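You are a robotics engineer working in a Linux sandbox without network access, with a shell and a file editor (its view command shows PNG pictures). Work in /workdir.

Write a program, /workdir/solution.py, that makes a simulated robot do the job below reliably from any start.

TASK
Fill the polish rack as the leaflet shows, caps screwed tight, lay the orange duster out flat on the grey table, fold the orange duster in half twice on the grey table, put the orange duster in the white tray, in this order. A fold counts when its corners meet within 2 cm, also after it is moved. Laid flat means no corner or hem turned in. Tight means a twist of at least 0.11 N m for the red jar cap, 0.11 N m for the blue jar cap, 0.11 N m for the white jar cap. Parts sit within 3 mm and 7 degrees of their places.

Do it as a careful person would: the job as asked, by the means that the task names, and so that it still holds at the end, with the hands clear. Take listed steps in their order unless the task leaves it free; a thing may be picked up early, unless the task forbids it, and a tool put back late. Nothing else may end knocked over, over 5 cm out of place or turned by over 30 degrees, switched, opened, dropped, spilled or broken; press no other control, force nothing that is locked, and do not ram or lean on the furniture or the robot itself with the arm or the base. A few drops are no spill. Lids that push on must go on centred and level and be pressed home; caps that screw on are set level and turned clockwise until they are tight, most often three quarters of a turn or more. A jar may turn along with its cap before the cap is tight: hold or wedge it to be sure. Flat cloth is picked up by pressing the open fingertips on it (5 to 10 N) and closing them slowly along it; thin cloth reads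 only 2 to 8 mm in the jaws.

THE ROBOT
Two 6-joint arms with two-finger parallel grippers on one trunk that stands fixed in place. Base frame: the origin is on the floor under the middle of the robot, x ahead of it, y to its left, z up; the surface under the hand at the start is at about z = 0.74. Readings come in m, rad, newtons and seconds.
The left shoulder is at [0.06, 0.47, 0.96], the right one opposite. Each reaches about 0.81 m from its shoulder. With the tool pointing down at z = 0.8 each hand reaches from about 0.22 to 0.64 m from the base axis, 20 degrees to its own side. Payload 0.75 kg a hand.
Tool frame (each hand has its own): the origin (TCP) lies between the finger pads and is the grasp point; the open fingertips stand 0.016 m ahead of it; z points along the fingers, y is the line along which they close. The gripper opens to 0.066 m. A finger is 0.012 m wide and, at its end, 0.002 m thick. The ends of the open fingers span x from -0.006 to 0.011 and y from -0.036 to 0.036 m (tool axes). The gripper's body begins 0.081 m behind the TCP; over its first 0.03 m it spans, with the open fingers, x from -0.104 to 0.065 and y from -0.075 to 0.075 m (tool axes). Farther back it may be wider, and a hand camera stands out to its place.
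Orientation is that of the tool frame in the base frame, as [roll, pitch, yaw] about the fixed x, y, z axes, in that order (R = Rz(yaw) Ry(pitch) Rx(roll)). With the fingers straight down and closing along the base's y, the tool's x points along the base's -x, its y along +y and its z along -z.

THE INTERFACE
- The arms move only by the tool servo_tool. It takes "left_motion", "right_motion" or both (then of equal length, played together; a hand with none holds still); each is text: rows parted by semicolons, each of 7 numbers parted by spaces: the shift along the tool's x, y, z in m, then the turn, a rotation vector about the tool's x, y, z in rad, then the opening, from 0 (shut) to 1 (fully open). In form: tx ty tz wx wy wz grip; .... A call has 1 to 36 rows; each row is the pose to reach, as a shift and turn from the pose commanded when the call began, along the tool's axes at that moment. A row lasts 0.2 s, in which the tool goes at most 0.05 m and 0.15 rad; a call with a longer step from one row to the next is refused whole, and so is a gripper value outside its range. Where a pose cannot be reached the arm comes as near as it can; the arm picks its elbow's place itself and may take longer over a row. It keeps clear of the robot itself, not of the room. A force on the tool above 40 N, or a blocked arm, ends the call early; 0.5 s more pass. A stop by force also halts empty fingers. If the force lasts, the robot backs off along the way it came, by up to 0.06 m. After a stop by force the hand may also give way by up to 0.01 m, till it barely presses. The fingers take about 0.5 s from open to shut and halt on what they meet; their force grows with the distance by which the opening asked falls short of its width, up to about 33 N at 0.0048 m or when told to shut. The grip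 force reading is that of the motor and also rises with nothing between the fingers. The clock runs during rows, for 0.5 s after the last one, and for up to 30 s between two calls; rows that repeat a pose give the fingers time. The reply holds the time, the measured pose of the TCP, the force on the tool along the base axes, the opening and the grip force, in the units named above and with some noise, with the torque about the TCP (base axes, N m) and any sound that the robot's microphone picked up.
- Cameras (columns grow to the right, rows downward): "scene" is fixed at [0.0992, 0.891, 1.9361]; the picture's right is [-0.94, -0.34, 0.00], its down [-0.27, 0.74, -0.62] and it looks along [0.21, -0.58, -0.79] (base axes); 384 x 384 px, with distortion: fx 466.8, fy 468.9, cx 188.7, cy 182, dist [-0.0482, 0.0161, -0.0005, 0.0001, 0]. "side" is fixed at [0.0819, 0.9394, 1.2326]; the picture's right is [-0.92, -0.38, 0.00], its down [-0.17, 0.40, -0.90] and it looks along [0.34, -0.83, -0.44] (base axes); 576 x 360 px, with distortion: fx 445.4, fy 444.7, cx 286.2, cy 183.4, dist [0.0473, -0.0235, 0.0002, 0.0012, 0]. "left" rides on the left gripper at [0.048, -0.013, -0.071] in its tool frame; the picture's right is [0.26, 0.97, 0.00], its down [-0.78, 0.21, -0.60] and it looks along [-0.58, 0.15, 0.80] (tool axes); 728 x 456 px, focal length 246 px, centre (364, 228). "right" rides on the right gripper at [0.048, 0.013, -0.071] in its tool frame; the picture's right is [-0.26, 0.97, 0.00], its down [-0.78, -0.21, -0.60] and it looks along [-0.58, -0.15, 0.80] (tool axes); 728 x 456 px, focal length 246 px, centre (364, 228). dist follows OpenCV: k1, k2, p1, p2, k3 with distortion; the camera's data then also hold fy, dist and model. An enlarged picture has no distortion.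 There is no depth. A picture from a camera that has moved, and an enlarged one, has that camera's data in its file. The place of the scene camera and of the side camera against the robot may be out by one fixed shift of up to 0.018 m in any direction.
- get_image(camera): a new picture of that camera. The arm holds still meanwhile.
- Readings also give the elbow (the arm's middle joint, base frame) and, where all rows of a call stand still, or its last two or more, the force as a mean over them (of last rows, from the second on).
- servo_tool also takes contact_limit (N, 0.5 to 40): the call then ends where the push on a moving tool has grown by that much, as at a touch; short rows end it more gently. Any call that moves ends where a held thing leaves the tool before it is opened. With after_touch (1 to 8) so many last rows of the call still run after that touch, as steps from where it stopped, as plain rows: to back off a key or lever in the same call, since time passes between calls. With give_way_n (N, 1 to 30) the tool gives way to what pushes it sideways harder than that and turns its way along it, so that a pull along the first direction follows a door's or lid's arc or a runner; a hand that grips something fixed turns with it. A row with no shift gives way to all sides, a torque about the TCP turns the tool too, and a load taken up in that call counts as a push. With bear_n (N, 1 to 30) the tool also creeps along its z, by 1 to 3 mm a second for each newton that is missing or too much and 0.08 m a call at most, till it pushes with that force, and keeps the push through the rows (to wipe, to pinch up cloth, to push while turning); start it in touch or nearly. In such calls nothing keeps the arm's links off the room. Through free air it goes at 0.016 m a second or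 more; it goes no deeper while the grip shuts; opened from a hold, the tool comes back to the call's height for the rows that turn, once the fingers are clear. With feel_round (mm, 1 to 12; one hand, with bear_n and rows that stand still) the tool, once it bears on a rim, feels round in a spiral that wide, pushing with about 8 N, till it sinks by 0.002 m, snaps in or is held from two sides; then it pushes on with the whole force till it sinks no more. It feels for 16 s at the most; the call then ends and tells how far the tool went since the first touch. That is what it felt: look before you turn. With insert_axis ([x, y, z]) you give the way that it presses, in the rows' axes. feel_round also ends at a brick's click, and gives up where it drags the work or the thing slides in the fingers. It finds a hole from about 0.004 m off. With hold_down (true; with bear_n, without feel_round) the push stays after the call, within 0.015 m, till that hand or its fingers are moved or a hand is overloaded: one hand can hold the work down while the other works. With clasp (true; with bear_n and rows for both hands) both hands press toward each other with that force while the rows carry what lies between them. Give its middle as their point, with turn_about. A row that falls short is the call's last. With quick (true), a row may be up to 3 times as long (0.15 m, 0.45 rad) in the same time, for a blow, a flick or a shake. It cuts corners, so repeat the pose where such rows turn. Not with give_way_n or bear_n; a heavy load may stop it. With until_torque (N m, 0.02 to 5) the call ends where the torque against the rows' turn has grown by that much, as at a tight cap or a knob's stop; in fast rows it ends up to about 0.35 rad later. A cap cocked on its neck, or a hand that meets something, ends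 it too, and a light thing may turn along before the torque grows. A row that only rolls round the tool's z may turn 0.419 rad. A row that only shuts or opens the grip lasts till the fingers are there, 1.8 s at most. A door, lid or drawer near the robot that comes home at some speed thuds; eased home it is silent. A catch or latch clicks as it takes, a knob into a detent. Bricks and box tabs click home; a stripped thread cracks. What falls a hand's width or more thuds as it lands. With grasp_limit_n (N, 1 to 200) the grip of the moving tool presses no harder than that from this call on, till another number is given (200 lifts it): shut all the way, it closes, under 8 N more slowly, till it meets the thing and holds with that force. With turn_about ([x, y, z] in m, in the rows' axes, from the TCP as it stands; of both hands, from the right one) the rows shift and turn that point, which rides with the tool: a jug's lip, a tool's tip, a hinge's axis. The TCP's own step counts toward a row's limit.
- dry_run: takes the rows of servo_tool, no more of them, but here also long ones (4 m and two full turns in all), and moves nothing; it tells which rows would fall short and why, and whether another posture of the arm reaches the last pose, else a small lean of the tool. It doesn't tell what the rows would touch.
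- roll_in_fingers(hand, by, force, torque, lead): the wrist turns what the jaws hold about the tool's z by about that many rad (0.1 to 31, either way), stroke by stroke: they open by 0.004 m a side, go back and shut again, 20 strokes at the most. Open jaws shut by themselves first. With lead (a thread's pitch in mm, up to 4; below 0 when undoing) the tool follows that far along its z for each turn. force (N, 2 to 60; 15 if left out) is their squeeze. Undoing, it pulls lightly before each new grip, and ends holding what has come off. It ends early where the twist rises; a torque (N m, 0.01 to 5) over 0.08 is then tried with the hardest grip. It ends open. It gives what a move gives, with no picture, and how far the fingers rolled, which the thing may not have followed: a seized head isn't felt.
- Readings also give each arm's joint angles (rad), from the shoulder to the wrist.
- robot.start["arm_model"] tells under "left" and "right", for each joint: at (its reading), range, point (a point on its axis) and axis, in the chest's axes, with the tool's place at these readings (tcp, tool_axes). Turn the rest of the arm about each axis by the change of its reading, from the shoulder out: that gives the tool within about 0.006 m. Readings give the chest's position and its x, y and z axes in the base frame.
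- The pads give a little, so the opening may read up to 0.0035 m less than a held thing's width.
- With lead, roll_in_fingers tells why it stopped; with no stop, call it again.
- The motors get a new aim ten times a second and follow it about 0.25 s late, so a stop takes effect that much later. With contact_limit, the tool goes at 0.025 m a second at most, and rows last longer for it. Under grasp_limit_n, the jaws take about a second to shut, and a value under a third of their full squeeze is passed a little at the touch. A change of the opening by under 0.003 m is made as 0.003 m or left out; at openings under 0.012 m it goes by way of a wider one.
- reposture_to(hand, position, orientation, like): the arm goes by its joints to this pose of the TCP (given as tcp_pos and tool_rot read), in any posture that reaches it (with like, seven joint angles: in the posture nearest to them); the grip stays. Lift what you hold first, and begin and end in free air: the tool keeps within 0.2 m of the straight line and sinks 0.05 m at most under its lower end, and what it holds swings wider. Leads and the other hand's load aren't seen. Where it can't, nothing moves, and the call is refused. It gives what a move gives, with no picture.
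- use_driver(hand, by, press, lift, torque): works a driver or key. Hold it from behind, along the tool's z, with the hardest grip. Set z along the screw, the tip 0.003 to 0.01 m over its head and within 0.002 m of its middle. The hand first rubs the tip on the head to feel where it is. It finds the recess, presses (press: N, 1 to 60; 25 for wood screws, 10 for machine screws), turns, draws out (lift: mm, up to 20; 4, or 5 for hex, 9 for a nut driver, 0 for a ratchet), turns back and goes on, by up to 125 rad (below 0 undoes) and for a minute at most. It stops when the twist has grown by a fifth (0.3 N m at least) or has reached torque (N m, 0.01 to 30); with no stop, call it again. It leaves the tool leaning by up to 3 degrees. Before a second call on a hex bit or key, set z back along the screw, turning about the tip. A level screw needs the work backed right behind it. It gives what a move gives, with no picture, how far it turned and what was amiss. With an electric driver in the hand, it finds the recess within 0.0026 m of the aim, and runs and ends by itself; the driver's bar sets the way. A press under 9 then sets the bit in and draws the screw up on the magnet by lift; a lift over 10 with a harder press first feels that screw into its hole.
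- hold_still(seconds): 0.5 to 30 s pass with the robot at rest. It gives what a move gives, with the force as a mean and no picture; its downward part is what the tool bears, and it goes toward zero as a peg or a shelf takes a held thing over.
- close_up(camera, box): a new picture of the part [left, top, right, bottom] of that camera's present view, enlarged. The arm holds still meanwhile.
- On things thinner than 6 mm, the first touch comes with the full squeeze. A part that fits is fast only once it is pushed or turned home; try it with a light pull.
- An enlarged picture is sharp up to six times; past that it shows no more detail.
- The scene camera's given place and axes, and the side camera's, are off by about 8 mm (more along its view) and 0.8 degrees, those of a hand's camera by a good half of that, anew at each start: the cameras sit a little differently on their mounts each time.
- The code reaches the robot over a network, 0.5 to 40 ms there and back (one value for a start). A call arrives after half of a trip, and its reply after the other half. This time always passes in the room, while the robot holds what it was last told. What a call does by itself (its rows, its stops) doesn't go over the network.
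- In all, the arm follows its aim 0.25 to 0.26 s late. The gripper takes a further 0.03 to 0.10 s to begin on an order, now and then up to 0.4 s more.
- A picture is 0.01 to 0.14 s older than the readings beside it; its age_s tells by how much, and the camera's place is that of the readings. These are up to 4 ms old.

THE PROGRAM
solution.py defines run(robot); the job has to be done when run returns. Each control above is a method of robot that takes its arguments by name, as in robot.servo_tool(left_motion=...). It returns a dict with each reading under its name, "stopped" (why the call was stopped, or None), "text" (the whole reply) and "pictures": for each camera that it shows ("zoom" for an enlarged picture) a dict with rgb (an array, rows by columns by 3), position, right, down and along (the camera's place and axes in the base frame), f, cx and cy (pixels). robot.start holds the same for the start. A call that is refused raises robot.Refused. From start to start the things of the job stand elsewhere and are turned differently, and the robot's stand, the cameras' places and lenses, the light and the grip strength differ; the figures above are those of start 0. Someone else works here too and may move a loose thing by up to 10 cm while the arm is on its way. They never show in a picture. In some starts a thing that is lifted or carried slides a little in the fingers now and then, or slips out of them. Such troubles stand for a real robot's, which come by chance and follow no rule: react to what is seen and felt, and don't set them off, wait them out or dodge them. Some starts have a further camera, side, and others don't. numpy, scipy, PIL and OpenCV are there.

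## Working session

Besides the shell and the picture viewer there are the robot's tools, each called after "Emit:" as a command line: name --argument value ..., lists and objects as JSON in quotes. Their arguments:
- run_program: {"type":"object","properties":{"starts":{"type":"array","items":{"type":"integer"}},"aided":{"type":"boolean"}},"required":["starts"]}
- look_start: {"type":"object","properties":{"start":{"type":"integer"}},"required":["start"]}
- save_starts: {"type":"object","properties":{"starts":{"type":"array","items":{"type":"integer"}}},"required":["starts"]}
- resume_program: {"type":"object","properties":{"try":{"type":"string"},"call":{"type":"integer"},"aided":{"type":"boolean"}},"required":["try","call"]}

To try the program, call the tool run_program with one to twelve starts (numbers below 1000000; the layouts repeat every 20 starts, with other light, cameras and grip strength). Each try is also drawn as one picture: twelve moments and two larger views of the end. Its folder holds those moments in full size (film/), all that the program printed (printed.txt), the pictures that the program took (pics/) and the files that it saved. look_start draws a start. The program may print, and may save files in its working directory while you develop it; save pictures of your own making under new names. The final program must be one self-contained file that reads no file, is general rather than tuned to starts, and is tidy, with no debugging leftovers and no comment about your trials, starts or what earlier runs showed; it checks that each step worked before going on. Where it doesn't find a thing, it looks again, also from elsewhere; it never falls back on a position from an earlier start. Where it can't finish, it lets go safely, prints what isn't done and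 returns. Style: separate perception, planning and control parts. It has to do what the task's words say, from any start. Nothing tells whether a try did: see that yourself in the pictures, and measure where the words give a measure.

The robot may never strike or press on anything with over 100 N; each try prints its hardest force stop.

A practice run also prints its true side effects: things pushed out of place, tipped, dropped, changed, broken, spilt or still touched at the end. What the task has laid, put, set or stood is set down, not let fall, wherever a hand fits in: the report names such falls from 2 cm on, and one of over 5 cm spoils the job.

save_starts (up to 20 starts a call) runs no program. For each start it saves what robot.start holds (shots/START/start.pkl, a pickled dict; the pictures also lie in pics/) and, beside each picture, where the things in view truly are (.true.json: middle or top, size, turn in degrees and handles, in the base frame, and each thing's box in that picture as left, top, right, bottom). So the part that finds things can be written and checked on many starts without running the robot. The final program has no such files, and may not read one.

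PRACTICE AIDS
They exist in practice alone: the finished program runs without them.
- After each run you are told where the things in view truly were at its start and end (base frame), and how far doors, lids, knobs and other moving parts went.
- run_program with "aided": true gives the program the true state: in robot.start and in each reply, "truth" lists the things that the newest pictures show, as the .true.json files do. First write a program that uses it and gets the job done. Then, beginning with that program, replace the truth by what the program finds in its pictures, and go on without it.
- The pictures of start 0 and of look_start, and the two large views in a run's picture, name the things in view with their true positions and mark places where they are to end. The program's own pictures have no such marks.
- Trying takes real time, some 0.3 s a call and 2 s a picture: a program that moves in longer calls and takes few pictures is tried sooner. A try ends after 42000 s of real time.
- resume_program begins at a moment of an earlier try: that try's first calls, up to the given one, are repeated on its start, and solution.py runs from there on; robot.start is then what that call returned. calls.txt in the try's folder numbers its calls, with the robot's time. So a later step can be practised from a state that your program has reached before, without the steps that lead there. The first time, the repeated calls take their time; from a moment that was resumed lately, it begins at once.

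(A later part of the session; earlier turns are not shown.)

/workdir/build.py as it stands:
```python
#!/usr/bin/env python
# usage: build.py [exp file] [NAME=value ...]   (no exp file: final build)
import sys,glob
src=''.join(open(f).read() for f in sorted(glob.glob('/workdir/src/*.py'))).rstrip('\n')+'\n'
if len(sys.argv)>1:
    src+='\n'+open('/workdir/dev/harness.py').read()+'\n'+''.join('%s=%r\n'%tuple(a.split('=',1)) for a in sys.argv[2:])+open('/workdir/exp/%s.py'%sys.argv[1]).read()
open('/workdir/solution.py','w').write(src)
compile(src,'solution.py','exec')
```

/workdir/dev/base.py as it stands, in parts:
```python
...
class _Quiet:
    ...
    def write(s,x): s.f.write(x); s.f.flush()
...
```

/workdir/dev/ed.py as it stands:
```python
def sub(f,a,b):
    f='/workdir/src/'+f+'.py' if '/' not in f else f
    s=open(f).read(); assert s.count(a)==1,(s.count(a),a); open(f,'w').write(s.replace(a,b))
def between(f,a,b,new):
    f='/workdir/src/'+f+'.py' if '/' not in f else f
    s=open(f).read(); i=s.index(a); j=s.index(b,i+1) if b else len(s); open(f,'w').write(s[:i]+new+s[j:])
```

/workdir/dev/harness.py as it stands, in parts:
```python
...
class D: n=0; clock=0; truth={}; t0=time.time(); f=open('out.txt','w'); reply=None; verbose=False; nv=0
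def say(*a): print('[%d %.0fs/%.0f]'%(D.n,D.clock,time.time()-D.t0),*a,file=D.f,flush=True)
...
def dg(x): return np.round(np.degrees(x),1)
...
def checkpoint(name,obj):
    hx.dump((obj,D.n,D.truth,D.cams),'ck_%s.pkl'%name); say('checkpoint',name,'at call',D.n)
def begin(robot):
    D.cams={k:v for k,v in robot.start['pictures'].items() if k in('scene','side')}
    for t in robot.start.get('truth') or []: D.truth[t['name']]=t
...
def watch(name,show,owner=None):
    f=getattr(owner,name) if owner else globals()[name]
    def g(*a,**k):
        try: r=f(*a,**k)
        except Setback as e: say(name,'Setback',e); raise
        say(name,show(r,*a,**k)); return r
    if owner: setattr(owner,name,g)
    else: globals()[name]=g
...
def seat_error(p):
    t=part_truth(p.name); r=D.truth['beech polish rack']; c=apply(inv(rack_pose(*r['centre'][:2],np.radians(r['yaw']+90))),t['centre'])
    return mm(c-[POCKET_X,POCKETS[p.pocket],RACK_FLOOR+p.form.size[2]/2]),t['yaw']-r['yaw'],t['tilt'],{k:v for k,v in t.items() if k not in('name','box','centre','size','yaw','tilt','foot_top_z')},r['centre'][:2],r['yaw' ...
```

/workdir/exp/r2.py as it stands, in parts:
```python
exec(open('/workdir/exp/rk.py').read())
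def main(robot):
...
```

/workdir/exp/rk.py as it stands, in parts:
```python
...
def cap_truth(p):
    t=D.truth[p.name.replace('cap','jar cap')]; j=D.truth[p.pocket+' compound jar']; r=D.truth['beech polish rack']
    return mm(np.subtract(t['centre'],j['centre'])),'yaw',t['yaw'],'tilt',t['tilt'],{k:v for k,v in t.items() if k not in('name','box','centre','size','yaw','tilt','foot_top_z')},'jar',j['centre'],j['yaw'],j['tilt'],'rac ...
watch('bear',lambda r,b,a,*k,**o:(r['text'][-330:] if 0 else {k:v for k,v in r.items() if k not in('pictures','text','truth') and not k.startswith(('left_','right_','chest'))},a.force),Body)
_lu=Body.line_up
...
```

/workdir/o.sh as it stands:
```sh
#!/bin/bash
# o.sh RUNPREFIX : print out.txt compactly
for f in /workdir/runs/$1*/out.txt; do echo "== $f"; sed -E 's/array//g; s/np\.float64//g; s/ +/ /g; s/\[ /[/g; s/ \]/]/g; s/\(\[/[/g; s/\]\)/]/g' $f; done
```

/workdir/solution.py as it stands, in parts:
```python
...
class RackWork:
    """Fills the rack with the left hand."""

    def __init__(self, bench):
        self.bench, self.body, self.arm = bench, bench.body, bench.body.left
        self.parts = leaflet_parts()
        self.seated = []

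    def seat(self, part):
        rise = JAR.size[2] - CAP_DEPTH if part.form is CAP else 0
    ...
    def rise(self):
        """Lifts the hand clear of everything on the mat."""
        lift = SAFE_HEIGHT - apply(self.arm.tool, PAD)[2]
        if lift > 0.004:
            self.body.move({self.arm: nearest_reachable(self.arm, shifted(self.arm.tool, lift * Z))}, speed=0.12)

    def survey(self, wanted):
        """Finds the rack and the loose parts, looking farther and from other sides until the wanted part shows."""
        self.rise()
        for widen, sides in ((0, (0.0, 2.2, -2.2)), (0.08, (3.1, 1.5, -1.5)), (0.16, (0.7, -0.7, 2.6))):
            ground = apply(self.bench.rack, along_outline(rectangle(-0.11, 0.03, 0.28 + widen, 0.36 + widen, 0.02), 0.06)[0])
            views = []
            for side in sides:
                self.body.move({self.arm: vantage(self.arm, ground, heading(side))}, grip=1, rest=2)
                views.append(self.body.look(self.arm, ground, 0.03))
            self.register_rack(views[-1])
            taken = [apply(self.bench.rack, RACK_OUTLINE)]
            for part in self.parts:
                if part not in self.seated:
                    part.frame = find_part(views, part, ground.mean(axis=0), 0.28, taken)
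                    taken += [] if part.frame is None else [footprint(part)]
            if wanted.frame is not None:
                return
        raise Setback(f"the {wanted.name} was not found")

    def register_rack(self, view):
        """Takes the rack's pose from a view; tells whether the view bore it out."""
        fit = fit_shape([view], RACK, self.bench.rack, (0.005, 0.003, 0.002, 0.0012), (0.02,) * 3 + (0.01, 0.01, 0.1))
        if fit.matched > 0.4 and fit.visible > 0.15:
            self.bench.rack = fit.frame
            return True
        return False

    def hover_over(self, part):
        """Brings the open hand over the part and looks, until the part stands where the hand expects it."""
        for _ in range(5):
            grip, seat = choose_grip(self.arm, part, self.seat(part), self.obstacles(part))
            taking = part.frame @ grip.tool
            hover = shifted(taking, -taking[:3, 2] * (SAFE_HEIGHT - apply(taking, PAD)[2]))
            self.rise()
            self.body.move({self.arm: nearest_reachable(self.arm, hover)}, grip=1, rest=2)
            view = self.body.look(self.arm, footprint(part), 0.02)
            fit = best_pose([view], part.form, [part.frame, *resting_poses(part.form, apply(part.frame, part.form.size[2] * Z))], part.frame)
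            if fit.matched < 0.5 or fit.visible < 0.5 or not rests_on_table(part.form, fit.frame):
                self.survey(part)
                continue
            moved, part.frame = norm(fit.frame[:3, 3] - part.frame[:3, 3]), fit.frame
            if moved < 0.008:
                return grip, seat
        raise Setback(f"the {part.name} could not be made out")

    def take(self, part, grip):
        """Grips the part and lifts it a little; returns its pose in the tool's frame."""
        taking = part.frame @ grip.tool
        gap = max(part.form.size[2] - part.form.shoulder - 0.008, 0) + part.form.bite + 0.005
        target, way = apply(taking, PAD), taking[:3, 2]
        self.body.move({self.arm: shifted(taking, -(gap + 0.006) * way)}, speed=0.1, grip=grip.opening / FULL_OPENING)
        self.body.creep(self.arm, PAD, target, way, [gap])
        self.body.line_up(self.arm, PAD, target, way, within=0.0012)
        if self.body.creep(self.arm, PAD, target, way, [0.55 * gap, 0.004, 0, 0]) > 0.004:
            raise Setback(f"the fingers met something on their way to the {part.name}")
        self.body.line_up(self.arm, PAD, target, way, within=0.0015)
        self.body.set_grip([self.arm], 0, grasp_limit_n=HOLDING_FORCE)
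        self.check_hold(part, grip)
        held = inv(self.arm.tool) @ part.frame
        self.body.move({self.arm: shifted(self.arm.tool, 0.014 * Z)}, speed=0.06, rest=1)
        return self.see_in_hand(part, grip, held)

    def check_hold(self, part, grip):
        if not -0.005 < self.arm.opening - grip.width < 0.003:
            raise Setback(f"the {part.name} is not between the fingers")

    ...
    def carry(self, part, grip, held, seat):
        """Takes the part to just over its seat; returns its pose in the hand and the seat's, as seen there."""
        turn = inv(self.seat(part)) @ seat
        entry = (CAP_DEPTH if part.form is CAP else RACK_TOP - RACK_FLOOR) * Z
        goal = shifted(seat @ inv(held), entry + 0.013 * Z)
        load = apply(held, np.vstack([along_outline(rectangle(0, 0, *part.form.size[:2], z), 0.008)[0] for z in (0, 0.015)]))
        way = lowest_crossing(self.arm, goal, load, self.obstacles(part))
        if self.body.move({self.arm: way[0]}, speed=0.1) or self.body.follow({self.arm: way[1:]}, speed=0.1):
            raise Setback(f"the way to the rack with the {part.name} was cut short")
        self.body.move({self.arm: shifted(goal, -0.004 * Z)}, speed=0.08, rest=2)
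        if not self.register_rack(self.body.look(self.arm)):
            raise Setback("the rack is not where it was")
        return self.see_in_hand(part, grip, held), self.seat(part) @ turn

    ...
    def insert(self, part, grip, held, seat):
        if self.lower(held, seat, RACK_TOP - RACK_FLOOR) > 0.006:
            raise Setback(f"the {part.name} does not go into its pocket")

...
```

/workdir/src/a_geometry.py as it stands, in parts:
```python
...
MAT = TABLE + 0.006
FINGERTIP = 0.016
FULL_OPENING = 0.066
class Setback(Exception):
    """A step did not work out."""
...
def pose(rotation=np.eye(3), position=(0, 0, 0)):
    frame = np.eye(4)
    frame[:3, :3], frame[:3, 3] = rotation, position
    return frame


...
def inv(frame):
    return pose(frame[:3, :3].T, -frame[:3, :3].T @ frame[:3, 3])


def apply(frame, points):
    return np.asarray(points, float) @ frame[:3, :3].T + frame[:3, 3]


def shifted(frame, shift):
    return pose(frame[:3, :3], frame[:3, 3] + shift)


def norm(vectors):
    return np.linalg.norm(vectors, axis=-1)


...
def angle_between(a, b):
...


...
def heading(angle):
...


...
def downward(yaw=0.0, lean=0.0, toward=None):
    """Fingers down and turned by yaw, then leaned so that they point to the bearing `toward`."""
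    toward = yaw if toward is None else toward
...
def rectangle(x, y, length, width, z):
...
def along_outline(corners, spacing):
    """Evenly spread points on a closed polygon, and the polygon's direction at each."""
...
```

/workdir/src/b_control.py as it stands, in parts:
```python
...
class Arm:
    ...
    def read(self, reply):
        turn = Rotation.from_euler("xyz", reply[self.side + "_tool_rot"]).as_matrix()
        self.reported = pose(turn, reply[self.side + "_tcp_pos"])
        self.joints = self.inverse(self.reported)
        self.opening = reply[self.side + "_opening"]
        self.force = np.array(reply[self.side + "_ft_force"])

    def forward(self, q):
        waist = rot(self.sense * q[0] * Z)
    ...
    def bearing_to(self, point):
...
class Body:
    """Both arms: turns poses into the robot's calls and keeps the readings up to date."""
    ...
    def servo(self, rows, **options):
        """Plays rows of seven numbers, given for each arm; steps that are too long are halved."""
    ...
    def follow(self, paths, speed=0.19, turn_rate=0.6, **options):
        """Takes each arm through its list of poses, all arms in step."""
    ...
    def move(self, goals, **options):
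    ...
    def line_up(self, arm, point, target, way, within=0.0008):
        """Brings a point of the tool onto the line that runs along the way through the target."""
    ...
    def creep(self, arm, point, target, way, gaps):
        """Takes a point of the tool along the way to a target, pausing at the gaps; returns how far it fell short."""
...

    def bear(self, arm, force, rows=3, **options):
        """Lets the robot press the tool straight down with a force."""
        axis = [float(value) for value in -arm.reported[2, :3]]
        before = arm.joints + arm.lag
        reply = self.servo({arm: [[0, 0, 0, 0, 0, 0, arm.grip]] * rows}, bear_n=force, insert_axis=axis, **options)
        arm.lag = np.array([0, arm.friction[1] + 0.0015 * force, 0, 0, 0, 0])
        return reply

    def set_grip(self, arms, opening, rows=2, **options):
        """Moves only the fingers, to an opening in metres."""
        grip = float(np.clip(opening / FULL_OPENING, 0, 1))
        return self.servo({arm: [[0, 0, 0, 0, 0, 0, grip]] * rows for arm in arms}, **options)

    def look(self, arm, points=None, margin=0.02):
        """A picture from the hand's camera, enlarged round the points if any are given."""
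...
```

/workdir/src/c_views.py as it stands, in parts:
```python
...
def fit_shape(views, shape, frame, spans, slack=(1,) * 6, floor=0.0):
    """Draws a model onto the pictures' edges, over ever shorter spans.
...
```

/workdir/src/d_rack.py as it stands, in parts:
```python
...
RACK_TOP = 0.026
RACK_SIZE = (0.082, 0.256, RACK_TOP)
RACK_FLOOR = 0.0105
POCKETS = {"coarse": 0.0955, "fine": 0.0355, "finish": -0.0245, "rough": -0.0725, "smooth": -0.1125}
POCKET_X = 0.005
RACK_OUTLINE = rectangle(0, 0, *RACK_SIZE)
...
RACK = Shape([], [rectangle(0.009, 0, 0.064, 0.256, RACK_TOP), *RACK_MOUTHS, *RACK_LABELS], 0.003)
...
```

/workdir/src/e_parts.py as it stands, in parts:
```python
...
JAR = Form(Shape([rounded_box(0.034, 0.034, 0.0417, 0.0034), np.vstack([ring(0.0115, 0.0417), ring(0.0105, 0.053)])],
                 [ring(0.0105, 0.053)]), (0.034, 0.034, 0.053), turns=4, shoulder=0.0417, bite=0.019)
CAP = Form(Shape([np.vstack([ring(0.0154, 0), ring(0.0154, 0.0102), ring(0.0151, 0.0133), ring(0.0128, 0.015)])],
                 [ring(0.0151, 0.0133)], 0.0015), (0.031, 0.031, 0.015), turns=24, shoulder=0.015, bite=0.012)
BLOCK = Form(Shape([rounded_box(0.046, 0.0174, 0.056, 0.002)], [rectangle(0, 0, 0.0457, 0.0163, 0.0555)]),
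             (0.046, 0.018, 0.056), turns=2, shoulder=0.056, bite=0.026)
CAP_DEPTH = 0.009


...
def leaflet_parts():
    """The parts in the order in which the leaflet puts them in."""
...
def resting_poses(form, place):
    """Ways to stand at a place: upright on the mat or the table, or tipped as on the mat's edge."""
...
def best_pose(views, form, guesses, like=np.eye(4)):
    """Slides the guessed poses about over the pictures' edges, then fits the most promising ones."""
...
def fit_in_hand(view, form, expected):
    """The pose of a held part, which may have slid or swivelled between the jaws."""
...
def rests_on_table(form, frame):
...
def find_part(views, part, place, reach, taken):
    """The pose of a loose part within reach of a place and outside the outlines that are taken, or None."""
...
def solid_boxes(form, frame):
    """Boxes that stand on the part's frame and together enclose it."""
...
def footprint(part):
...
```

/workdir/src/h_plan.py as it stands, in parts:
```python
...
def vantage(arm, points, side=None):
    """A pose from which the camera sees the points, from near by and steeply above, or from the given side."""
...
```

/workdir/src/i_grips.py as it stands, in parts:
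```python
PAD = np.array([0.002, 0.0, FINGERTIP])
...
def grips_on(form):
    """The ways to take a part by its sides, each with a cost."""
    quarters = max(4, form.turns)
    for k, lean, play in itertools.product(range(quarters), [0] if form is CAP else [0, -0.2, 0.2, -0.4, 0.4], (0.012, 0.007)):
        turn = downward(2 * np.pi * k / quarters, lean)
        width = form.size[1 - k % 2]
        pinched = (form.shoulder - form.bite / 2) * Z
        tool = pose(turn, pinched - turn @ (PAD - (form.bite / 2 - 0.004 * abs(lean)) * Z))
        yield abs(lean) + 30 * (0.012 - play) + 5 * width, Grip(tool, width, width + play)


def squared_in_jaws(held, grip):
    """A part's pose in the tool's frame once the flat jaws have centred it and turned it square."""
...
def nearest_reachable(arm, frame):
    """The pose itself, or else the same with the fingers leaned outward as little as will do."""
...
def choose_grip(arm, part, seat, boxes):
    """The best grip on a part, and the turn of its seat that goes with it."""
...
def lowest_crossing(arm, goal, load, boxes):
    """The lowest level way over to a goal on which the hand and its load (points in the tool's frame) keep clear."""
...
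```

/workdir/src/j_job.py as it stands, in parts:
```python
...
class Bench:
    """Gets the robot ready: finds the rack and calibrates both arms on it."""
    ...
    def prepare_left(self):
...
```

```bash
cd /workdir
python - <<'E'
import sys; sys.path.insert(0,'dev')
from ed import *
f='src/b_control.py'
sub(f,'''        self.force = np.array(reply[self.side + "_ft_force"])
''','''        self.force = np.array(reply[self.side + "_ft_force"])
        self.twist = reply[self.side + "_moment"][2]
''')
between(f,'    def bear(self','    def set_grip','''    def feel_in(self, arm):
        """Presses straight down and feels round until the held thing sinks into the hole under it."""
        axis = [float(value) for value in -arm.reported[2, :3]]
        self.servo({arm: [[0, 0, 0, 0, 0, 0, arm.grip]] * 3}, bear_n=6, feel_round=3, insert_axis=axis)
        arm.lag = np.zeros(6)

    def roll(self, arm, angle, lead=0.0, **options):
        """Rolls the tool clockwise, advancing by `lead` for each radian; returns whether the robot stopped it."""
        angles = np.linspace(0, angle, int(abs(angle) / 0.14) + 2)[1:]
        stopped = self.servo({arm: [[0, 0, lead * turn, 0, 0, turn, arm.grip] for turn in angles]}, **options)["stopped"]
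        if stopped:
            arm.lag = np.zeros(6)
        return bool(stopped)

''')
f='src/e_parts.py'
sub(f,'CAP_DEPTH = 0.009\n','''# How far a cap reaches down over the jar's neck when it is set on, and when it is tight.
CAP_SET, CAP_TIGHT = 0.006, 0.0105
THREAD_LEAD = 0.0033 / (2 * np.pi)
''')
sub(f,'bite=0.012)','bite=0.011)')
f='src/i_grips.py'
sub(f,'''        tool = pose(turn, pinched - turn @ (PAD - (form.bite / 2 - 0.004 * abs(lean)) * Z))
''','''        pad = FINGERTIP * Z if form is CAP else PAD
        tool = pose(turn, pinched - turn @ (pad - (form.bite / 2 - 0.004 * abs(lean)) * Z))
''')
E
cat > src/k_rack_job.py <<'E'
SAFE_HEIGHT = MAT + 0.085
HOLDING_FORCE = 16
POCKET_DEPTH = RACK_TOP - RACK_FLOOR
STROKE_END = 2.6
# The wrist's reading at a tight cap: it includes the wrist's friction and leaves a margin.
TIGHT_READING = 0.23


class RackWork:
    """Fills the rack with the left hand."""

    def __init__(self, bench):
        self.bench, self.body, self.arm = bench, bench.body, bench.body.left
        self.parts = leaflet_parts()
        self.seated = []

    def seat(self, part):
        rise = JAR.size[2] - (CAP_TIGHT if part in self.seated else CAP_SET) if part.form is CAP else 0
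        return self.bench.rack @ pose(position=[POCKET_X, POCKETS[part.pocket], RACK_FLOOR + rise])

    def obstacles(self, but=None):
        boxes = [(self.bench.rack, RACK_SIZE)]
        for part in self.parts:
            if part is not but and part.frame is not None:
                boxes += solid_boxes(part.form, self.seat(part) if part in self.seated else part.frame)
        return boxes

    def rise(self):
        """Lifts the hand clear of everything on the mat."""
        lift = SAFE_HEIGHT - apply(self.arm.tool, PAD)[2]
        if lift > 0.004:
            self.body.move({self.arm: nearest_reachable(self.arm, shifted(self.arm.tool, lift * Z))}, speed=0.12)

    def survey(self, wanted):
        """Finds the rack and the loose parts, looking farther and from other sides until the wanted part shows."""
        self.rise()
        for widen, sides in ((0, (0.0, 2.2, -2.2)), (0.08, (3.1, 1.5, -1.5)), (0.16, (0.7, -0.7, 2.6))):
            ground = apply(self.bench.rack, along_outline(rectangle(-0.11, 0.03, 0.28 + widen, 0.36 + widen, 0.02), 0.06)[0])
            views = []
            for side in sides:
                self.body.move({self.arm: vantage(self.arm, ground, heading(side))}, grip=1, rest=2)
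                views.append(self.body.look(self.arm, ground, 0.03))
            self.register_rack(views[-1])
            taken = [apply(self.bench.rack, RACK_OUTLINE)]
            for part in self.parts:
                if part not in self.seated:
                    part.frame = find_part(views, part, ground.mean(axis=0), 0.28, taken)
                    taken += [] if part.frame is None else [footprint(part)]
            if wanted.frame is not None:
                return
        raise Setback(f"the {wanted.name} was not found")

    def register_rack(self, view):
        """Takes the rack's pose from a view; tells whether the view bore it out."""
        fit = fit_shape([view], RACK, self.bench.rack, (0.005, 0.003, 0.002, 0.0012), (0.02,) * 3 + (0.01, 0.01, 0.1))
        if fit.matched > 0.4 and fit.visible > 0.15:
            self.bench.rack = fit.frame
            return True
        return False

    def hover_over(self, part):
        """Brings the open hand over the part and looks, until the part stands where the hand expects it."""
        for _ in range(5):
            grip, seat = choose_grip(self.arm, part, self.seat(part), self.obstacles(part))
            taking = part.frame @ grip.tool
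            hover = shifted(taking, -taking[:3, 2] * (SAFE_HEIGHT - apply(taking, PAD)[2]))
            self.rise()
            self.body.move({self.arm: nearest_reachable(self.arm, hover)}, grip=1, rest=2)
            view = self.body.look(self.arm, footprint(part), 0.02)
            fit = best_pose([view], part.form, [part.frame, *resting_poses(part.form, apply(part.frame, part.form.size[2] * Z))], part.frame)
            if fit.matched < 0.5 or fit.visible < 0.5 or not rests_on_table(part.form, fit.frame):
                self.survey(part)
                continue
            moved, part.frame = norm(fit.frame[:3, 3] - part.frame[:3, 3]), fit.frame
            if moved < 0.008:
                return grip, seat
        raise Setback(f"the {part.name} could not be made out")

    def take(self, part, grip):
        """Grips the part and lifts it a little; returns its pose in the tool's frame."""
        taking = part.frame @ grip.tool
        gap = max(part.form.size[2] - part.form.shoulder - 0.008, 0) + part.form.bite + 0.005
        target, way = apply(taking, PAD), taking[:3, 2]
        self.body.move({self.arm: shifted(taking, -(gap + 0.006) * way)}, speed=0.1, grip=grip.opening / FULL_OPENING)
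        self.body.creep(self.arm, PAD, target, way, [gap])
        self.body.line_up(self.arm, PAD, target, way, within=0.0012)
        if self.body.creep(self.arm, PAD, target, way, [0.55 * gap, 0.004, 0, 0]) > 0.004:
            raise Setback(f"the fingers met something on their way to the {part.name}")
        self.body.line_up(self.arm, PAD, target, way, within=0.0012)
        self.body.set_grip([self.arm], 0, grasp_limit_n=HOLDING_FORCE)
        self.check_hold(part, grip)
        held = inv(self.arm.tool) @ part.frame
        self.body.move({self.arm: shifted(self.arm.tool, 0.014 * Z)}, speed=0.06, rest=1)
        return self.see_in_hand(part, grip, held)

    def check_hold(self, part, grip):
        if not -0.005 < self.arm.opening - grip.width < 0.003:
            raise Setback(f"the {part.name} is not between the fingers")

    def see_in_hand(self, part, grip, held):
        self.check_hold(part, grip)
        expected = self.arm.tool @ squared_in_jaws(held, grip)
        view = self.body.look(self.arm, apply(expected, np.vstack(part.form.shape.solids)), 0.008)
        return inv(view.tool) @ fit_in_hand(view, part.form, expected).frame

    def carry(self, part, grip, held, seat):
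        """Takes the part to just over its seat; returns its pose in the hand and the seat's, as seen there."""
        turn = inv(self.seat(part)) @ seat
        entry = (CAP_SET if part.form is CAP else POCKET_DEPTH) * Z
        goal = shifted(seat @ inv(held), entry + 0.014 * Z)
        load = apply(held, np.vstack([along_outline(rectangle(0, 0, *part.form.size[:2], z), 0.008)[0] for z in (0, 0.015)]))
        way = lowest_crossing(self.arm, goal, load, self.obstacles(part))
        if self.body.move({self.arm: way[0]}, speed=0.1) or self.body.follow({self.arm: way[1:]}, speed=0.1):
            raise Setback(f"the way to the rack with the {part.name} was cut short")
        self.body.move({self.arm: shifted(goal, -0.004 * Z)}, speed=0.08, rest=2)
        if not self.register_rack(self.body.look(self.arm)):
            raise Setback("the rack is not where it was")
        return self.see_in_hand(part, grip, held), self.seat(part) @ turn

    def lower(self, part, held, seat):
        """Lines the held part up just over its seat and lowers it in."""
        foot, target = held[:3, 3], seat[:3, 3]
        depth = CAP_SET if part.form is CAP else POCKET_DEPTH
        self.body.creep(self.arm, foot, target, -Z, [depth + 0.006, depth + 0.0025])
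        self.body.line_up(self.arm, foot, target, -Z)
        if self.body.creep(self.arm, foot, target, -Z, [depth - 0.002, depth - 0.007]) > depth - 0.0035:
            self.body.feel_in(self.arm)
        if self.body.creep(self.arm, foot, target, -Z, [0.003, -0.001]) > 0.5 * depth:
            raise Setback(f"the {part.name} does not go into its place")

    def grip_cap_anew(self, cap, turned):
        """Opens the fingers, rolls the wrist back and grips the cap squarely."""
        self.body.set_grip([self.arm], CAP.size[0] + 0.011)
        target = apply(self.seat(cap), (CAP.size[2] - CAP.bite + 0.001 - min(turned * THREAD_LEAD, CAP_TIGHT - CAP_SET)) * Z)
        tool = pose(downward(self.arm.bearing_to(target) + STROKE_END), target + FINGERTIP * Z)
        self.body.move({self.arm: shifted(tool, 0.004 * Z)}, turn_rate=0.72)
        self.body.creep(self.arm, FINGERTIP * Z, target, -Z, [0, 0])
        self.body.line_up(self.arm, FINGERTIP * Z, target, -Z)
        self.body.set_grip([self.arm], 0, grasp_limit_n=200)
        if abs(self.arm.opening - CAP.size[0]) > 0.004:
            raise Setback(f"the {cap.name} is not on its jar")

    def resists(self):
        """Turns on in small steps; tells whether the cap then resists as a tight one does."""
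        readings = [0.0]
        while min(readings[-2:]) < TIGHT_READING and len(readings) < 8:
            self.body.roll(self.arm, 0.09)
            readings.append(self.arm.twist)
        return min(readings[-2:]) >= TIGHT_READING

    def screw_tight(self, cap, held):
        turned = 0.0
        if angle_between(held[:3, 2], -Z) > 0.06 or norm(held[:2, 3]) > 0.002:
            self.grip_cap_anew(cap, turned)
        while turned < 22:
            if self.arm.joints[5] < 0.5 - STROKE_END:
                self.grip_cap_anew(cap, turned)
            start = self.arm.joints[5]
            stopped = self.body.roll(self.arm, min(start + STROKE_END - 0.3, 1.7), THREAD_LEAD, until_torque=0.12)
            tight = (stopped or self.arm.twist > 0.15) and self.resists()
            turned += start - self.arm.joints[5]
            if tight:
                return turned
        raise Setback(f"the {cap.name} does not get tight")

    def let_go(self, grip):
        self.body.set_grip([self.arm], grip.width + 0.007)
        self.body.move({self.arm: shifted(self.arm.tool, -0.028 * self.arm.tool[:3, 2])}, speed=0.08)
        self.rise()

    def put_in(self, part):
        if part.frame is None:
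            self.survey(part)
        grip, seat = self.hover_over(part)
        held = self.take(part, grip)
        held, seat = self.carry(part, grip, held, seat)
        self.lower(part, held, seat)
        if part.form is CAP:
            self.screw_tight(part, held)
        self.let_go(grip)
        self.seated.append(part)
E
python - <<'E'
s=open('/workdir/exp/rk.py').read()
s=s[:s.index("watch('bear'")]+'''watch('feel_in',lambda r,b,a:(a.force,D.reply.get('the left tool went since the first touch')),Body)
watch('roll',lambda r,b,a,x,*k,**o:(r,round(x,2),a.twist,a.force),Body)
watch('screw_tight',lambda r,*a:float(dg(r)),RackWork)
def start_no():
    import re; return int(re.search(r'start(\\d+)',os.getcwd()).group(1))
'''
open('/workdir/exp/rk.py','w').write(s)
E
cat > exp/r1.py <<'E'
exec(open('/workdir/exp/rk.py').read())
def main(robot):
    begin(robot); b=Bench(Body(robot)); b.prepare_left(); checkpoint('left',b); w=RackWork(b)
    for p in w.parts:
        w.put_in(p); b.body.look(w.arm); say('SEAT',p.name,cap_truth(p) if p.form is CAP else seat_error(p))
    checkpoint('rack',w)
E
./build.py r1
```

```text
(no output)
```

Emit:
run_program --starts '[202,204,209,217]' --aided true

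```text
start 202: the program ran to its end; ended at 100 s after 61 calls; force stops 0; side effects: pol coarse is still touched; picture: runs/040_start202/film.png
truly, at the start (base frame, m): coarse compound jar middle [0.485, 0.348, 0.773], turned -90.0 degrees; fine compound jar middle [0.485, 0.286, 0.773], turned -90.0 degrees; finish compound jar middle [0.445, 0.443, 0.773], turned -45.0 degrees; rough sanding block middle [0.45, 0.193, 0.774], turned -90.0 degrees; smooth sanding block middle [0.45, 0.239, 0.774], turned -90.0 degrees; red jar cap middle [0.415, 0.286, 0.753], turned 90.0 degrees; blue jar cap middle [0.362, 0.444, 0.751], turned -52.0 degrees; white jar cap middle [0.415, 0.348, 0.753], turned 90.0 degrees; orange duster middle [0.409, -0.369, 0.764], its own corners [[0.42, -0.349, 0.747], [0.489, -0.419, 0.75], [0.453, -0.327, 0.789], [0.303, -0.271, 0.782]], 31% lying open; grey table top [0.648, -0.005, 0.74], turned -90.0 degrees; linen tray top [0.695, -0.39, 0.744], turned -89.0 degrees; hard rubber board middle [0.51, 0.305, 0.743], turned -90.0 degrees; beech polish rack middle [0.58, 0.305, 0.759], turned -90.0 degrees; blue dish middle [0.437, -0.372, 0.755], turned -82.0 degrees
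truly, at the end (base frame, m): coarse compound jar middle [0.584, 0.4, 0.793], turned -90.0 degrees; fine compound jar middle [0.485, 0.286, 0.773], turned -90.0 degrees; finish compound jar middle [0.445, 0.443, 0.773], turned -45.0 degrees; rough sanding block middle [0.45, 0.193, 0.774], turned -90.0 degrees; smooth sanding block middle [0.45, 0.239, 0.774], turned -90.0 degrees; red jar cap middle [0.415, 0.286, 0.753], turned 90.0 degrees; blue jar cap middle [0.362, 0.444, 0.751], turned -51.0 degrees; white jar cap middle [0.415, 0.348, 0.753], turned 90.0 degrees; orange duster middle [0.409, -0.369, 0.764], its own corners [[0.42, -0.349, 0.747], [0.489, -0.419, 0.75], [0.453, -0.327, 0.789], [0.303, -0.271, 0.782]], 31% lying open; grey table top [0.648, -0.005, 0.74], turned -90.0 degrees; linen tray top [0.695, -0.39, 0.744], turned -89.0 degrees; beech polish rack middle [0.581, 0.305, 0.759], turned -90.0 degrees; hard rubber board middle [0.51, 0.305, 0.743], turned -90.0 degrees; blue dish middle [0.437, -0.372, 0.755], turned -82.0 degrees

start 204: the program ran to its end; ended at 74 s after 38 calls; force stops 0; side effects: none; picture: runs/040_start204/film.png
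truly, at the start (base frame, m): coarse compound jar middle [0.435, 0.298, 0.773], turned -90.0 degrees; fine compound jar middle [0.435, 0.236, 0.773], turned -90.0 degrees; finish compound jar middle [0.308, 0.325, 0.77], turned 61.0 degrees; rough sanding block middle [0.4, 0.143, 0.774], turned -90.0 degrees; smooth sanding block middle [0.4, 0.189, 0.774], turned -90.0 degrees; red jar cap middle [0.365, 0.236, 0.753], turned 90.0 degrees; blue jar cap middle [0.444, 0.403, 0.753], turned -163.0 degrees; white jar cap middle [0.365, 0.298, 0.753], turned 90.0 degrees; orange duster middle [0.369, -0.39, 0.764], its own corners [[0.382, -0.372, 0.747], [0.442, -0.451, 0.75], [0.418, -0.355, 0.789], [0.276, -0.28, 0.782]], 32% lying open; grey table top [0.598, -0.055, 0.74], turned -90.0 degrees; linen tray top [0.652, -0.408, 0.744], turned -96.0 degrees; hard rubber board middle [0.46, 0.255, 0.743], turned -90.0 degrees; beech polish rack middle [0.53, 0.255, 0.759], turned -90.0 degrees; blue dish middle [0.396, -0.397, 0.755], turned -90.0 degrees
truly, at the end (base frame, m): coarse compound jar middle [0.435, 0.298, 0.773], turned -90.0 degrees; fine compound jar middle [0.435, 0.236, 0.773], turned -90.0 degrees; finish compound jar middle [0.308, 0.325, 0.77], turned 61.0 degrees; rough sanding block middle [0.4, 0.143, 0.774], turned -90.0 degrees; smooth sanding block middle [0.4, 0.189, 0.774], turned -90.0 degrees; red jar cap middle [0.365, 0.236, 0.753], turned 90.0 degrees; blue jar cap middle [0.444, 0.403, 0.753], turned -163.0 degrees; white jar cap middle [0.365, 0.298, 0.753], turned 90.0 degrees; orange duster middle [0.369, -0.39, 0.764], its own corners [[0.382, -0.372, 0.747], [0.442, -0.451, 0.75], [0.418, -0.355, 0.789], [0.276, -0.28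, 0.782]], 32% lying open; grey table top [0.598, -0.055, 0.74], turned -90.0 degrees; linen tray top [0.652, -0.408, 0.744], turned -96.0 degrees; hard rubber board middle [0.46, 0.255, 0.743], turned -90.0 degrees; beech polish rack middle [0.53, 0.255, 0.759], turned -90.0 degrees; blue dish middle [0.396, -0.397, 0.755], turned -90.0 degrees

start 209: the program ran to its end; ended at 429 s after 312 calls; force stops 0; side effects: none; picture: runs/040_start209/film.png
truly, at the start (base frame, m): coarse compound jar middle [0.485, 0.348, 0.773], turned -90.0 degrees; fine compound jar middle [0.485, 0.286, 0.773], turned -90.0 degrees; finish compound jar middle [0.485, 0.41, 0.773], turned -90.0 degrees; rough sanding block middle [0.45, 0.193, 0.774], turned -90.0 degrees; smooth sanding block middle [0.361, 0.422, 0.768], turned 2.0 degrees; red jar cap middle [0.415, 0.286, 0.753], turned 90.0 degrees; blue jar cap middle [0.424, 0.406, 0.753], turned -121.0 degrees; white jar cap middle [0.415, 0.348, 0.753], turned 90.0 degrees; orange duster middle [0.411, -0.347, 0.764], its own corners [[0.425, -0.328, 0.747], [0.483, -0.409, 0.75], [0.461, -0.313, 0.789], [0.321, -0.234, 0.782]], 32% lying open; grey table top [0.648, -0.005, 0.74], turned -90.0 degrees; linen tray top [0.708, -0.368, 0.744], turned -101.0 degrees; hard rubber board middle [0.51, 0.305, 0.743], turned -90.0 degrees; beech polish rack middle [0.58, 0.305, 0.759], turned -90.0 degrees; blue dish middle [0.439, -0.354, 0.755], turned -91.0 degrees
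truly, at the end (base frame, m): coarse compound jar middle [0.589, 0.4, 0.783], turned -93.0 degrees; fine compound jar middle [0.588, 0.34, 0.783], turned -93.0 degrees; finish compound jar middle [0.588, 0.28, 0.783], turned -93.0 degrees; rough sanding block middle [0.588, 0.232, 0.784], turned -91.0 degrees; smooth sanding block middle [0.588, 0.192, 0.784], turned -90.0 degrees; red jar cap middle [0.589, 0.4, 0.806], turned -78.0 degrees; blue jar cap middle [0.588, 0.34, 0.806], turned 58.0 degrees; white jar cap middle [0.588, 0.28, 0.806], turned -93.0 degrees; orange duster middle [0.411, -0.347, 0.764], its own corners [[0.425, -0.328, 0.747], [0.483, -0.409, 0.75], [0.461, -0.313, 0.789], [0.321, -0.234, 0.782]], 32% lying open; grey table top [0.648, -0.005, 0.74], turned -90.0 degrees; linen tray top [0.708, -0.368, 0.744], turned -101.0 degrees; beech polish rack middle [0.583, 0.304, 0.759], turned -91.0 degrees; hard rubber board middle [0.511, 0.305, 0.743], turned -90.0 degrees; polish leaflet middle [0.875, -0.005, 0.873], turned -90.0 degrees; blue dish middle [0.439, -0.354, 0.755], turned -91.0 degrees

start 217: the program ran to its end; ended at 407 s after 287 calls; force stops 0; side effects: pol rough is still touched; picture: runs/040_start217/film.png
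truly, at the start (base frame, m): coarse compound jar middle [0.435, 0.298, 0.773], turned -90.0 degrees; fine compound jar middle [0.435, 0.236, 0.773], turned -90.0 degrees; finish compound jar middle [0.43, 0.389, 0.773], turned 95.0 degrees; rough sanding block middle [0.4, 0.143, 0.774], turned -90.0 degrees; smooth sanding block middle [0.4, 0.189, 0.774], turned -90.0 degrees; red jar cap middle [0.365, 0.236, 0.753], turned 90.0 degrees; blue jar cap middle [0.315, 0.414, 0.747], turned 138.0 degrees; white jar cap middle [0.351, 0.34, 0.753], turned -15.0 degrees; orange duster middle [0.357, -0.366, 0.764], its own corners [[0.37, -0.347, 0.747], [0.433, -0.423, 0.75], [0.405, -0.328, 0.789], [0.259, -0.261, 0.782]], 31% lying open; grey table top [0.598, -0.055, 0.74], turned -90.0 degrees; linen tray top [0.638, -0.409, 0.744], turned -90.0 degrees; blue dish middle [0.385, -0.371, 0.755], turned -87.0 degrees; hard rubber board middle [0.46, 0.255, 0.743], turned -90.0 degrees; beech polish rack middle [0.53, 0.255, 0.759], turned -90.0 degrees
truly, at the end (base frame, m): coarse compound jar middle [0.553, 0.35, 0.783], turned -100.0 degrees; fine compound jar middle [0.545, 0.29, 0.783], turned -101.0 degrees; finish compound jar middle [0.536, 0.231, 0.783], turned 80.0 degrees; rough sanding block middle [0.535, 0.183, 0.809], turned -89.0 degrees; smooth sanding block middle [0.401, 0.189, 0.774], turned -90.0 degrees; red jar cap middle [0.553, 0.35, 0.806], turned -73.0 degrees; blue jar cap middle [0.545, 0.29, 0.806], turned -67.0 degrees; white jar cap middle [0.536, 0.231, 0.806], turned 155.0 degrees; orange duster middle [0.357, -0.366, 0.764], its own corners [[0.37, -0.347, 0.747], [0.433, -0.423, 0.75], [0.405, -0.328, 0.789], [0.259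, -0.261, 0.782]], 31% lying open; grey table top [0.598, -0.055, 0.74], turned -90.0 degrees; linen tray top [0.638, -0.409, 0.744], turned -90.0 degrees; beech polish rack middle [0.535, 0.255, 0.759], turned -98.0 degrees; hard rubber board middle [0.461, 0.255, 0.743], turned -90.0 degrees; blue dish middle [0.385, -0.371, 0.755], turned -87.0 degrees; polish leaflet middle [0.825, -0.055, 0.873], turned -90.0 degrees
```

```bash
cd /workdir && ./o.sh 040 | cut -c1-200 | grep "==\|SEAT\|EXC\|feel_in\|screw\|Setback" | sed "s/'//g; s/, {}//"
```

```text
== /workdir/runs/040_start202/out.txt
[59 98s/103] feel_in ([-2.8, -0.1, 3.5], [-0.0042, -0.0006, -0.0066]
[61 100s/107] EXC Setback(the coarse jar does not go into its place) [(main, 1403), (put_in, 1317), (lower, 1269)]
== /workdir/runs/040_start204/out.txt
[38 74s/73] EXC Setback(the fingers met something on their way to the coarse jar) [(main, 1403), (put_in, 1315), (take, 1228)]
== /workdir/runs/040_start209/out.txt
[58 95s/96] SEAT coarse jar ([0. , 1.5, 0.], 1.0, 0, [0.58, 0.305], -90.0)
[80 120s/122] feel_in ([-6. , 1.4, 1.7], [-0.0004, -0.0002, -0.0142]
[84 123s/125] SEAT fine jar ([1. , 0.5, 0.], 1.0, 0, [0.58, 0.305], -90.0)
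[109 151s/155] feel_in ([-8.3, 3.4, 0.3], [0.0004, -0.001, -0.0134]
[113 154s/158] SEAT finish jar ([0. , -0.5, 0.], 0.0, 0, [0.581, 0.305], -90.0)
[159 224s/232] screw_tight 546.4
[162 226s/234] SEAT red cap ([0., 0., 23.], yaw, -78.0, tilt, 0, jar, [0.587, 0.401, 0.783], -92.0, 0, rack, [0.581, 0.305], -90.0)
[212 299s/314] screw_tight 562.5
[216 302s/318] SEAT blue cap ([0., 0., 23.], yaw, 57.0, tilt, 0, jar, [0.587, 0.341, 0.783], -93.0, 0, rack, [0.582, 0.305], -91.0)
[256 366s/387] screw_tight 543.5
[259 368s/390] SEAT white cap ([0., 0., 23.], yaw, -93.0, tilt, 0, jar, [0.587, 0.281, 0.783], -93.0, 0, rack, [0.582, 0.305], -91.0)
[280 393s/418] feel_in ([13.6, -5.4, 5.6], [0.0008, -0.0001, -0.0133]
[284 396s/421] SEAT rough block ([0.3, -0.4, -0.5], 0.0, 0, [0.583, 0.305], -91.0)
[308 426s/452] feel_in ([10.6, -4.1, 6.4], [0.0004, -0.0008, -0.0129]
[312 429s/455] SEAT smooth block ([2. , 0.6, -0.5], 1.0, 0, [0.583, 0.304], -91.0)
== /workdir/runs/040_start217/out.txt
[56 94s/99] feel_in ([-3.8, 0.5, 3.9], [-0.0002, -0.0006, -0.0141]
[61 98s/104] SEAT coarse jar ([1. , 0.5, 0.], 2.0, 0, [0.53, 0.255], -90.0)
[90 128s/134] SEAT fine jar ([0. , 0.5, 0.], 2.0, 0, [0.53, 0.255], -90.0)
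[117 157s/164] SEAT finish jar ([0. , 0.5, 0.], 182.0, 0, [0.53, 0.255], -90.0)
[164 226s/240] screw_tight 552.2
[167 228s/243] SEAT red cap ([0., 0., 23.], yaw, -65.0, tilt, 0, jar, [0.536, 0.351, 0.783], -93.0, 0, rack, [0.531, 0.255], -90.0)
[215 306s/333] screw_tight 546.6
[219 309s/337] SEAT blue cap ([0., 0., 23.], yaw, -59.0, tilt, 0, jar, [0.536, 0.291, 0.783], -93.0, 0, rack, [0.531, 0.255], -90.0)
[264 382s/417] screw_tight 552.4
[267 384s/419] SEAT white cap ([0., 0., 23.], yaw, 155.0, tilt, 0, jar, [0.536, 0.231, 0.783], 80.0, 0, rack, [0.535, 0.255], -98.0)
[287 408s/441] EXC Setback(the rack is not where it was) [(main, 1403), (put_in, 1316), (carry, 1257)]
```

```bash
cd /workdir; ./o.sh 040_start202 | cut -c1-220 | tail -14; ./o.sh 040_start204 | cut -c1-220 | tail -7; ./o.sh 040_start217 | cut -c1-160 | sed -n '/^\[22[0-9]/,$p' | grep -v "call servo" | tail -48
```

```text
[35 70s/74] creep ((27.3), [-1.4, -0.5, 26.4], [-8. , 3.1, 2.4])
[37 72s/75] line_up ([1.1, -1. , 27.9], 0.1, [2. , 12. , 5.6, 0.5, 2.2, 2.8])
[41 76s/77] creep (np.int64(0), [0.2, -1.4, 0.3], [-6.3, 1.9, 2.7])
[45 80s/79] line_up ([0.6, -1.6, 0.3], 1.1, [2. , 12. , 5.6, 0.5, 3.9, 2.8])
[48 83s/83] fit_in_hand ((0.77), (0.83), '[0.4 0.8 0.2] [-0.4 0.9 0.1]')
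[52 87s/87] rack True 0.57 0.79 [1.2 -0.1 -1.8] [0.1 -0. 0.5]
[53 87s/88] fit_in_hand ((0.76), (0.92), '[-0.1 0.7 0.2] [-0.2 -0.2 0.4]')
[55 89s/90] creep ((18.0), [-0.8, 0.5, 18.3], [-12.3, 2.1, 1.3])
[56 90s/91] line_up ([0.6, 0.1, 18.], 0.7, [2. , 15.3, 5.5, 1. , 5.4, 3.])
[58 92s/93] creep ((8.5), [3.1, -0.3, 15.2], [-0.6, 0.9, 8.5])
[59 98s/103] call servo_tool {'bear_n': 6, 'feel_round': 3, 'insert_axis': [-0.02499739591471233, 0.03657305568303571, 0.9990182890195198]} stopped in row 3 (left hand): it sank and bears again, or is held from two sides
[59 98s/103] feel_in ([-2.8, -0.1, 3.5], [-0.0042, -0.0006, -0.0066]
[61 100s/107] creep ((-1.0), [-0.1, -0.9, 8.3], [-15.2, 1. , 16.1])
[61 100s/107] EXC Setback('the coarse jar does not go into its place') [('main', 1403), ('put_in', 1317), ('lower', 1269)]
[24 42s/35] checkpoint left at call 24
[30 54s/44] rack True 0.98 0.63 [-0.8 0.1 2.8] [-0. -0.1 -0.]
[30 54s/61] choose_grip ('coarse jar', '[431.6 291.5 746.6] y-1 t0.8', 'w', 0.034, 0.046, [0., 0., 0.], 'roll', 20.7, 11.5)
[34 69s/70] creep ((27.3), [0.2, 0.5, 30.9], [0.9, -0.1, 3.8])
[34 69s/70] line_up ([0.2, 0.5, 30.9], 0.2, [2.7, 12. , 7. , 1. , 3.5, 2.6])
[38 74s/73] creep (np.int64(0), [1.9, -0.1, 4.5], [-1.6, 1.7, 3.])
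[38 74s/73] EXC Setback('the fingers met something on their way to the coarse jar') [('main', 1403), ('put_in', 1315), ('take', 1228)]
[223 314s/341] creep ((16.0), [-1. , 0.2, 15.8], [-4.3, 2.6, 2.8])
[223 314s/341] line_up ([-1. , 0.2, 15.8], 0.4, [2.3, 22. , 9.8, 0.8, 1.4, 3.])
[226 317s/343] creep (np.int64(0), [0.4, -0.1, 0.6], [-2.3, 1.2, 3.2])
[226 317s/343] line_up ([0.4, -0.1, 0.6], 0.4, [2.3, 22. , 9.8, 1. , 1.4, 3.])
[229 320s/346] fit_in_hand ((0.65), (0.95), '[0.5 -0. -0.4] [0.9 0.2 0.]')
[233 325s/353] rack True 0.9 0.7 [0.3 -0.1 -0.3] [-0.1 0. -0.]
[234 325s/354] fit_in_hand ((0.66), (0.83), '[-0. 0.2 0.3] [0.8 0.1 -0.]')
[235 326s/355] creep ((8.5), [-1.5, 0.7, 8.9], [-12.9, 7.3, -0.6])
[237 328s/357] line_up ([0.1, 0.1, 12.], 2.3, [2.3, 19.3, 9.8, 1. , 2.1, 3.])
[239 330s/360] creep ((-1.0), [-0.6, 0.1, -0.2], [-15. , 7.4, 3.6])
[239 330s/360] creep ((-1.0), [-0.6, 0.1, -0.2], [-15. , 7.4, 3.6])
[240 334s/366] roll (False, 1.7, 0.05, [-4.7, 1.4, 6.8])
[241 337s/369] roll (False, (1.1), -0.01, [3.1, -1.6, 8.7])
[246 348s/377] creep (np.int64(0), [-0.6, -0.2, -0.6], [-8.6, 4.5, 1.8])
[246 348s/377] line_up ([-0.6, -0.2, -0.6], 0.3, [2.3, 19.3, 9.8, 1. , 2.1, 3.])
[248 353s/383] roll (False, 1.7, 0.11, [1.5, -1.8, 5.9])
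[249 356s/388] roll (False, 1.7, 0.1, [1.3, -1.5, 7.5])
[250 358s/393] roll (False, (1.54), 0.05, [-8.4, 4. , 2.7])
[254 370s/401] creep (np.int64(0), [-4.7, 2.1, -2.2], [12.5, -6.4, -4.1])
[258 373s/404] line_up ([1.4, -0.4, -0.3], 0.7, [2.3, 19.3, 9.8, 1. , 1. , 3.])
[260 379s/412] roll (True, 1.7, -0.01, [-5.6, 3.1, -0.2])
[261 380s/413] roll (False, 0.09, 0.2, [-5.2, 2. , -0.4])
[262 380s/414] roll (False, 0.09, 0.22, [-4.9, 1.9, -0.4])
[263 381s/415] roll (False, 0.09, 0.49, [-4.7, 1.5, 0.3])
[264 382s/417] roll (False, 0.09, 0.61, [-1.4, 0.8, -0.7])
[264 382s/417] screw_tight 552.4
[267 384s/419] SEAT white cap ([0., 0., 23.], 'yaw', 155.0, 'tilt', 0, {}, 'jar', [0.536, 0.231, 0.783], 80.0, 0, 'rack', [0.535, 0.255], -98.0)
[267 384s/419] choose_grip ('rough block', '[397.4 139.5 747.2] y-0 t2.5', 'w', 0.046, 0.057999999999999996, [-0., -0., -90.], 'roll', -47.0, -58.2)
[269 388s/423] choose_grip ('rough block', '[394. 123.5 749.4] y-2 t20.4', 'w', 0.046, 0.057999999999999996, [-0., -0., -90.], 'roll', -72.8, -58.2)
[271 390s/425] choose_grip ('rough block', '[397.7 142.1 746.7] y-0 t0.3', 'w', 0.046, 0.057999999999999996, [-0., -0., -90.], 'roll', -45.2, -58.2)
[275 395s/429] creep ((31.0), [-1.8, 0.8, 30.2], [-4.7, 3.8, 2.7])
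[276 396s/430] line_up ([-1. , -0.4, 30.3], 0.3, [2.3, 19.3, 7.5, 0.8, 1.4, 3.])
[279 399s/432] creep (np.int64(0), [-0.9, 1.3, -0.9], [-4.2, 4.6, 2.2])
[280 400s/432] line_up ([-0.3, 0.8, -0.8], 0.8, [2.3, 19.3, 7.5, 0.8, 1.4, 3.])
[283 403s/436] fit_in_hand ((0.65), (0.91), '[0.2 0.5 -1.1] [1. -1.1 0.9]')
[287 408s/441] rack False 0.4 0.2 [0. 0. 0.] [0. 0. 0.]
[287 408s/441] EXC Setback('the rack is not where it was') [('main', 1403), ('put_in', 1316), ('carry', 1257)]
```

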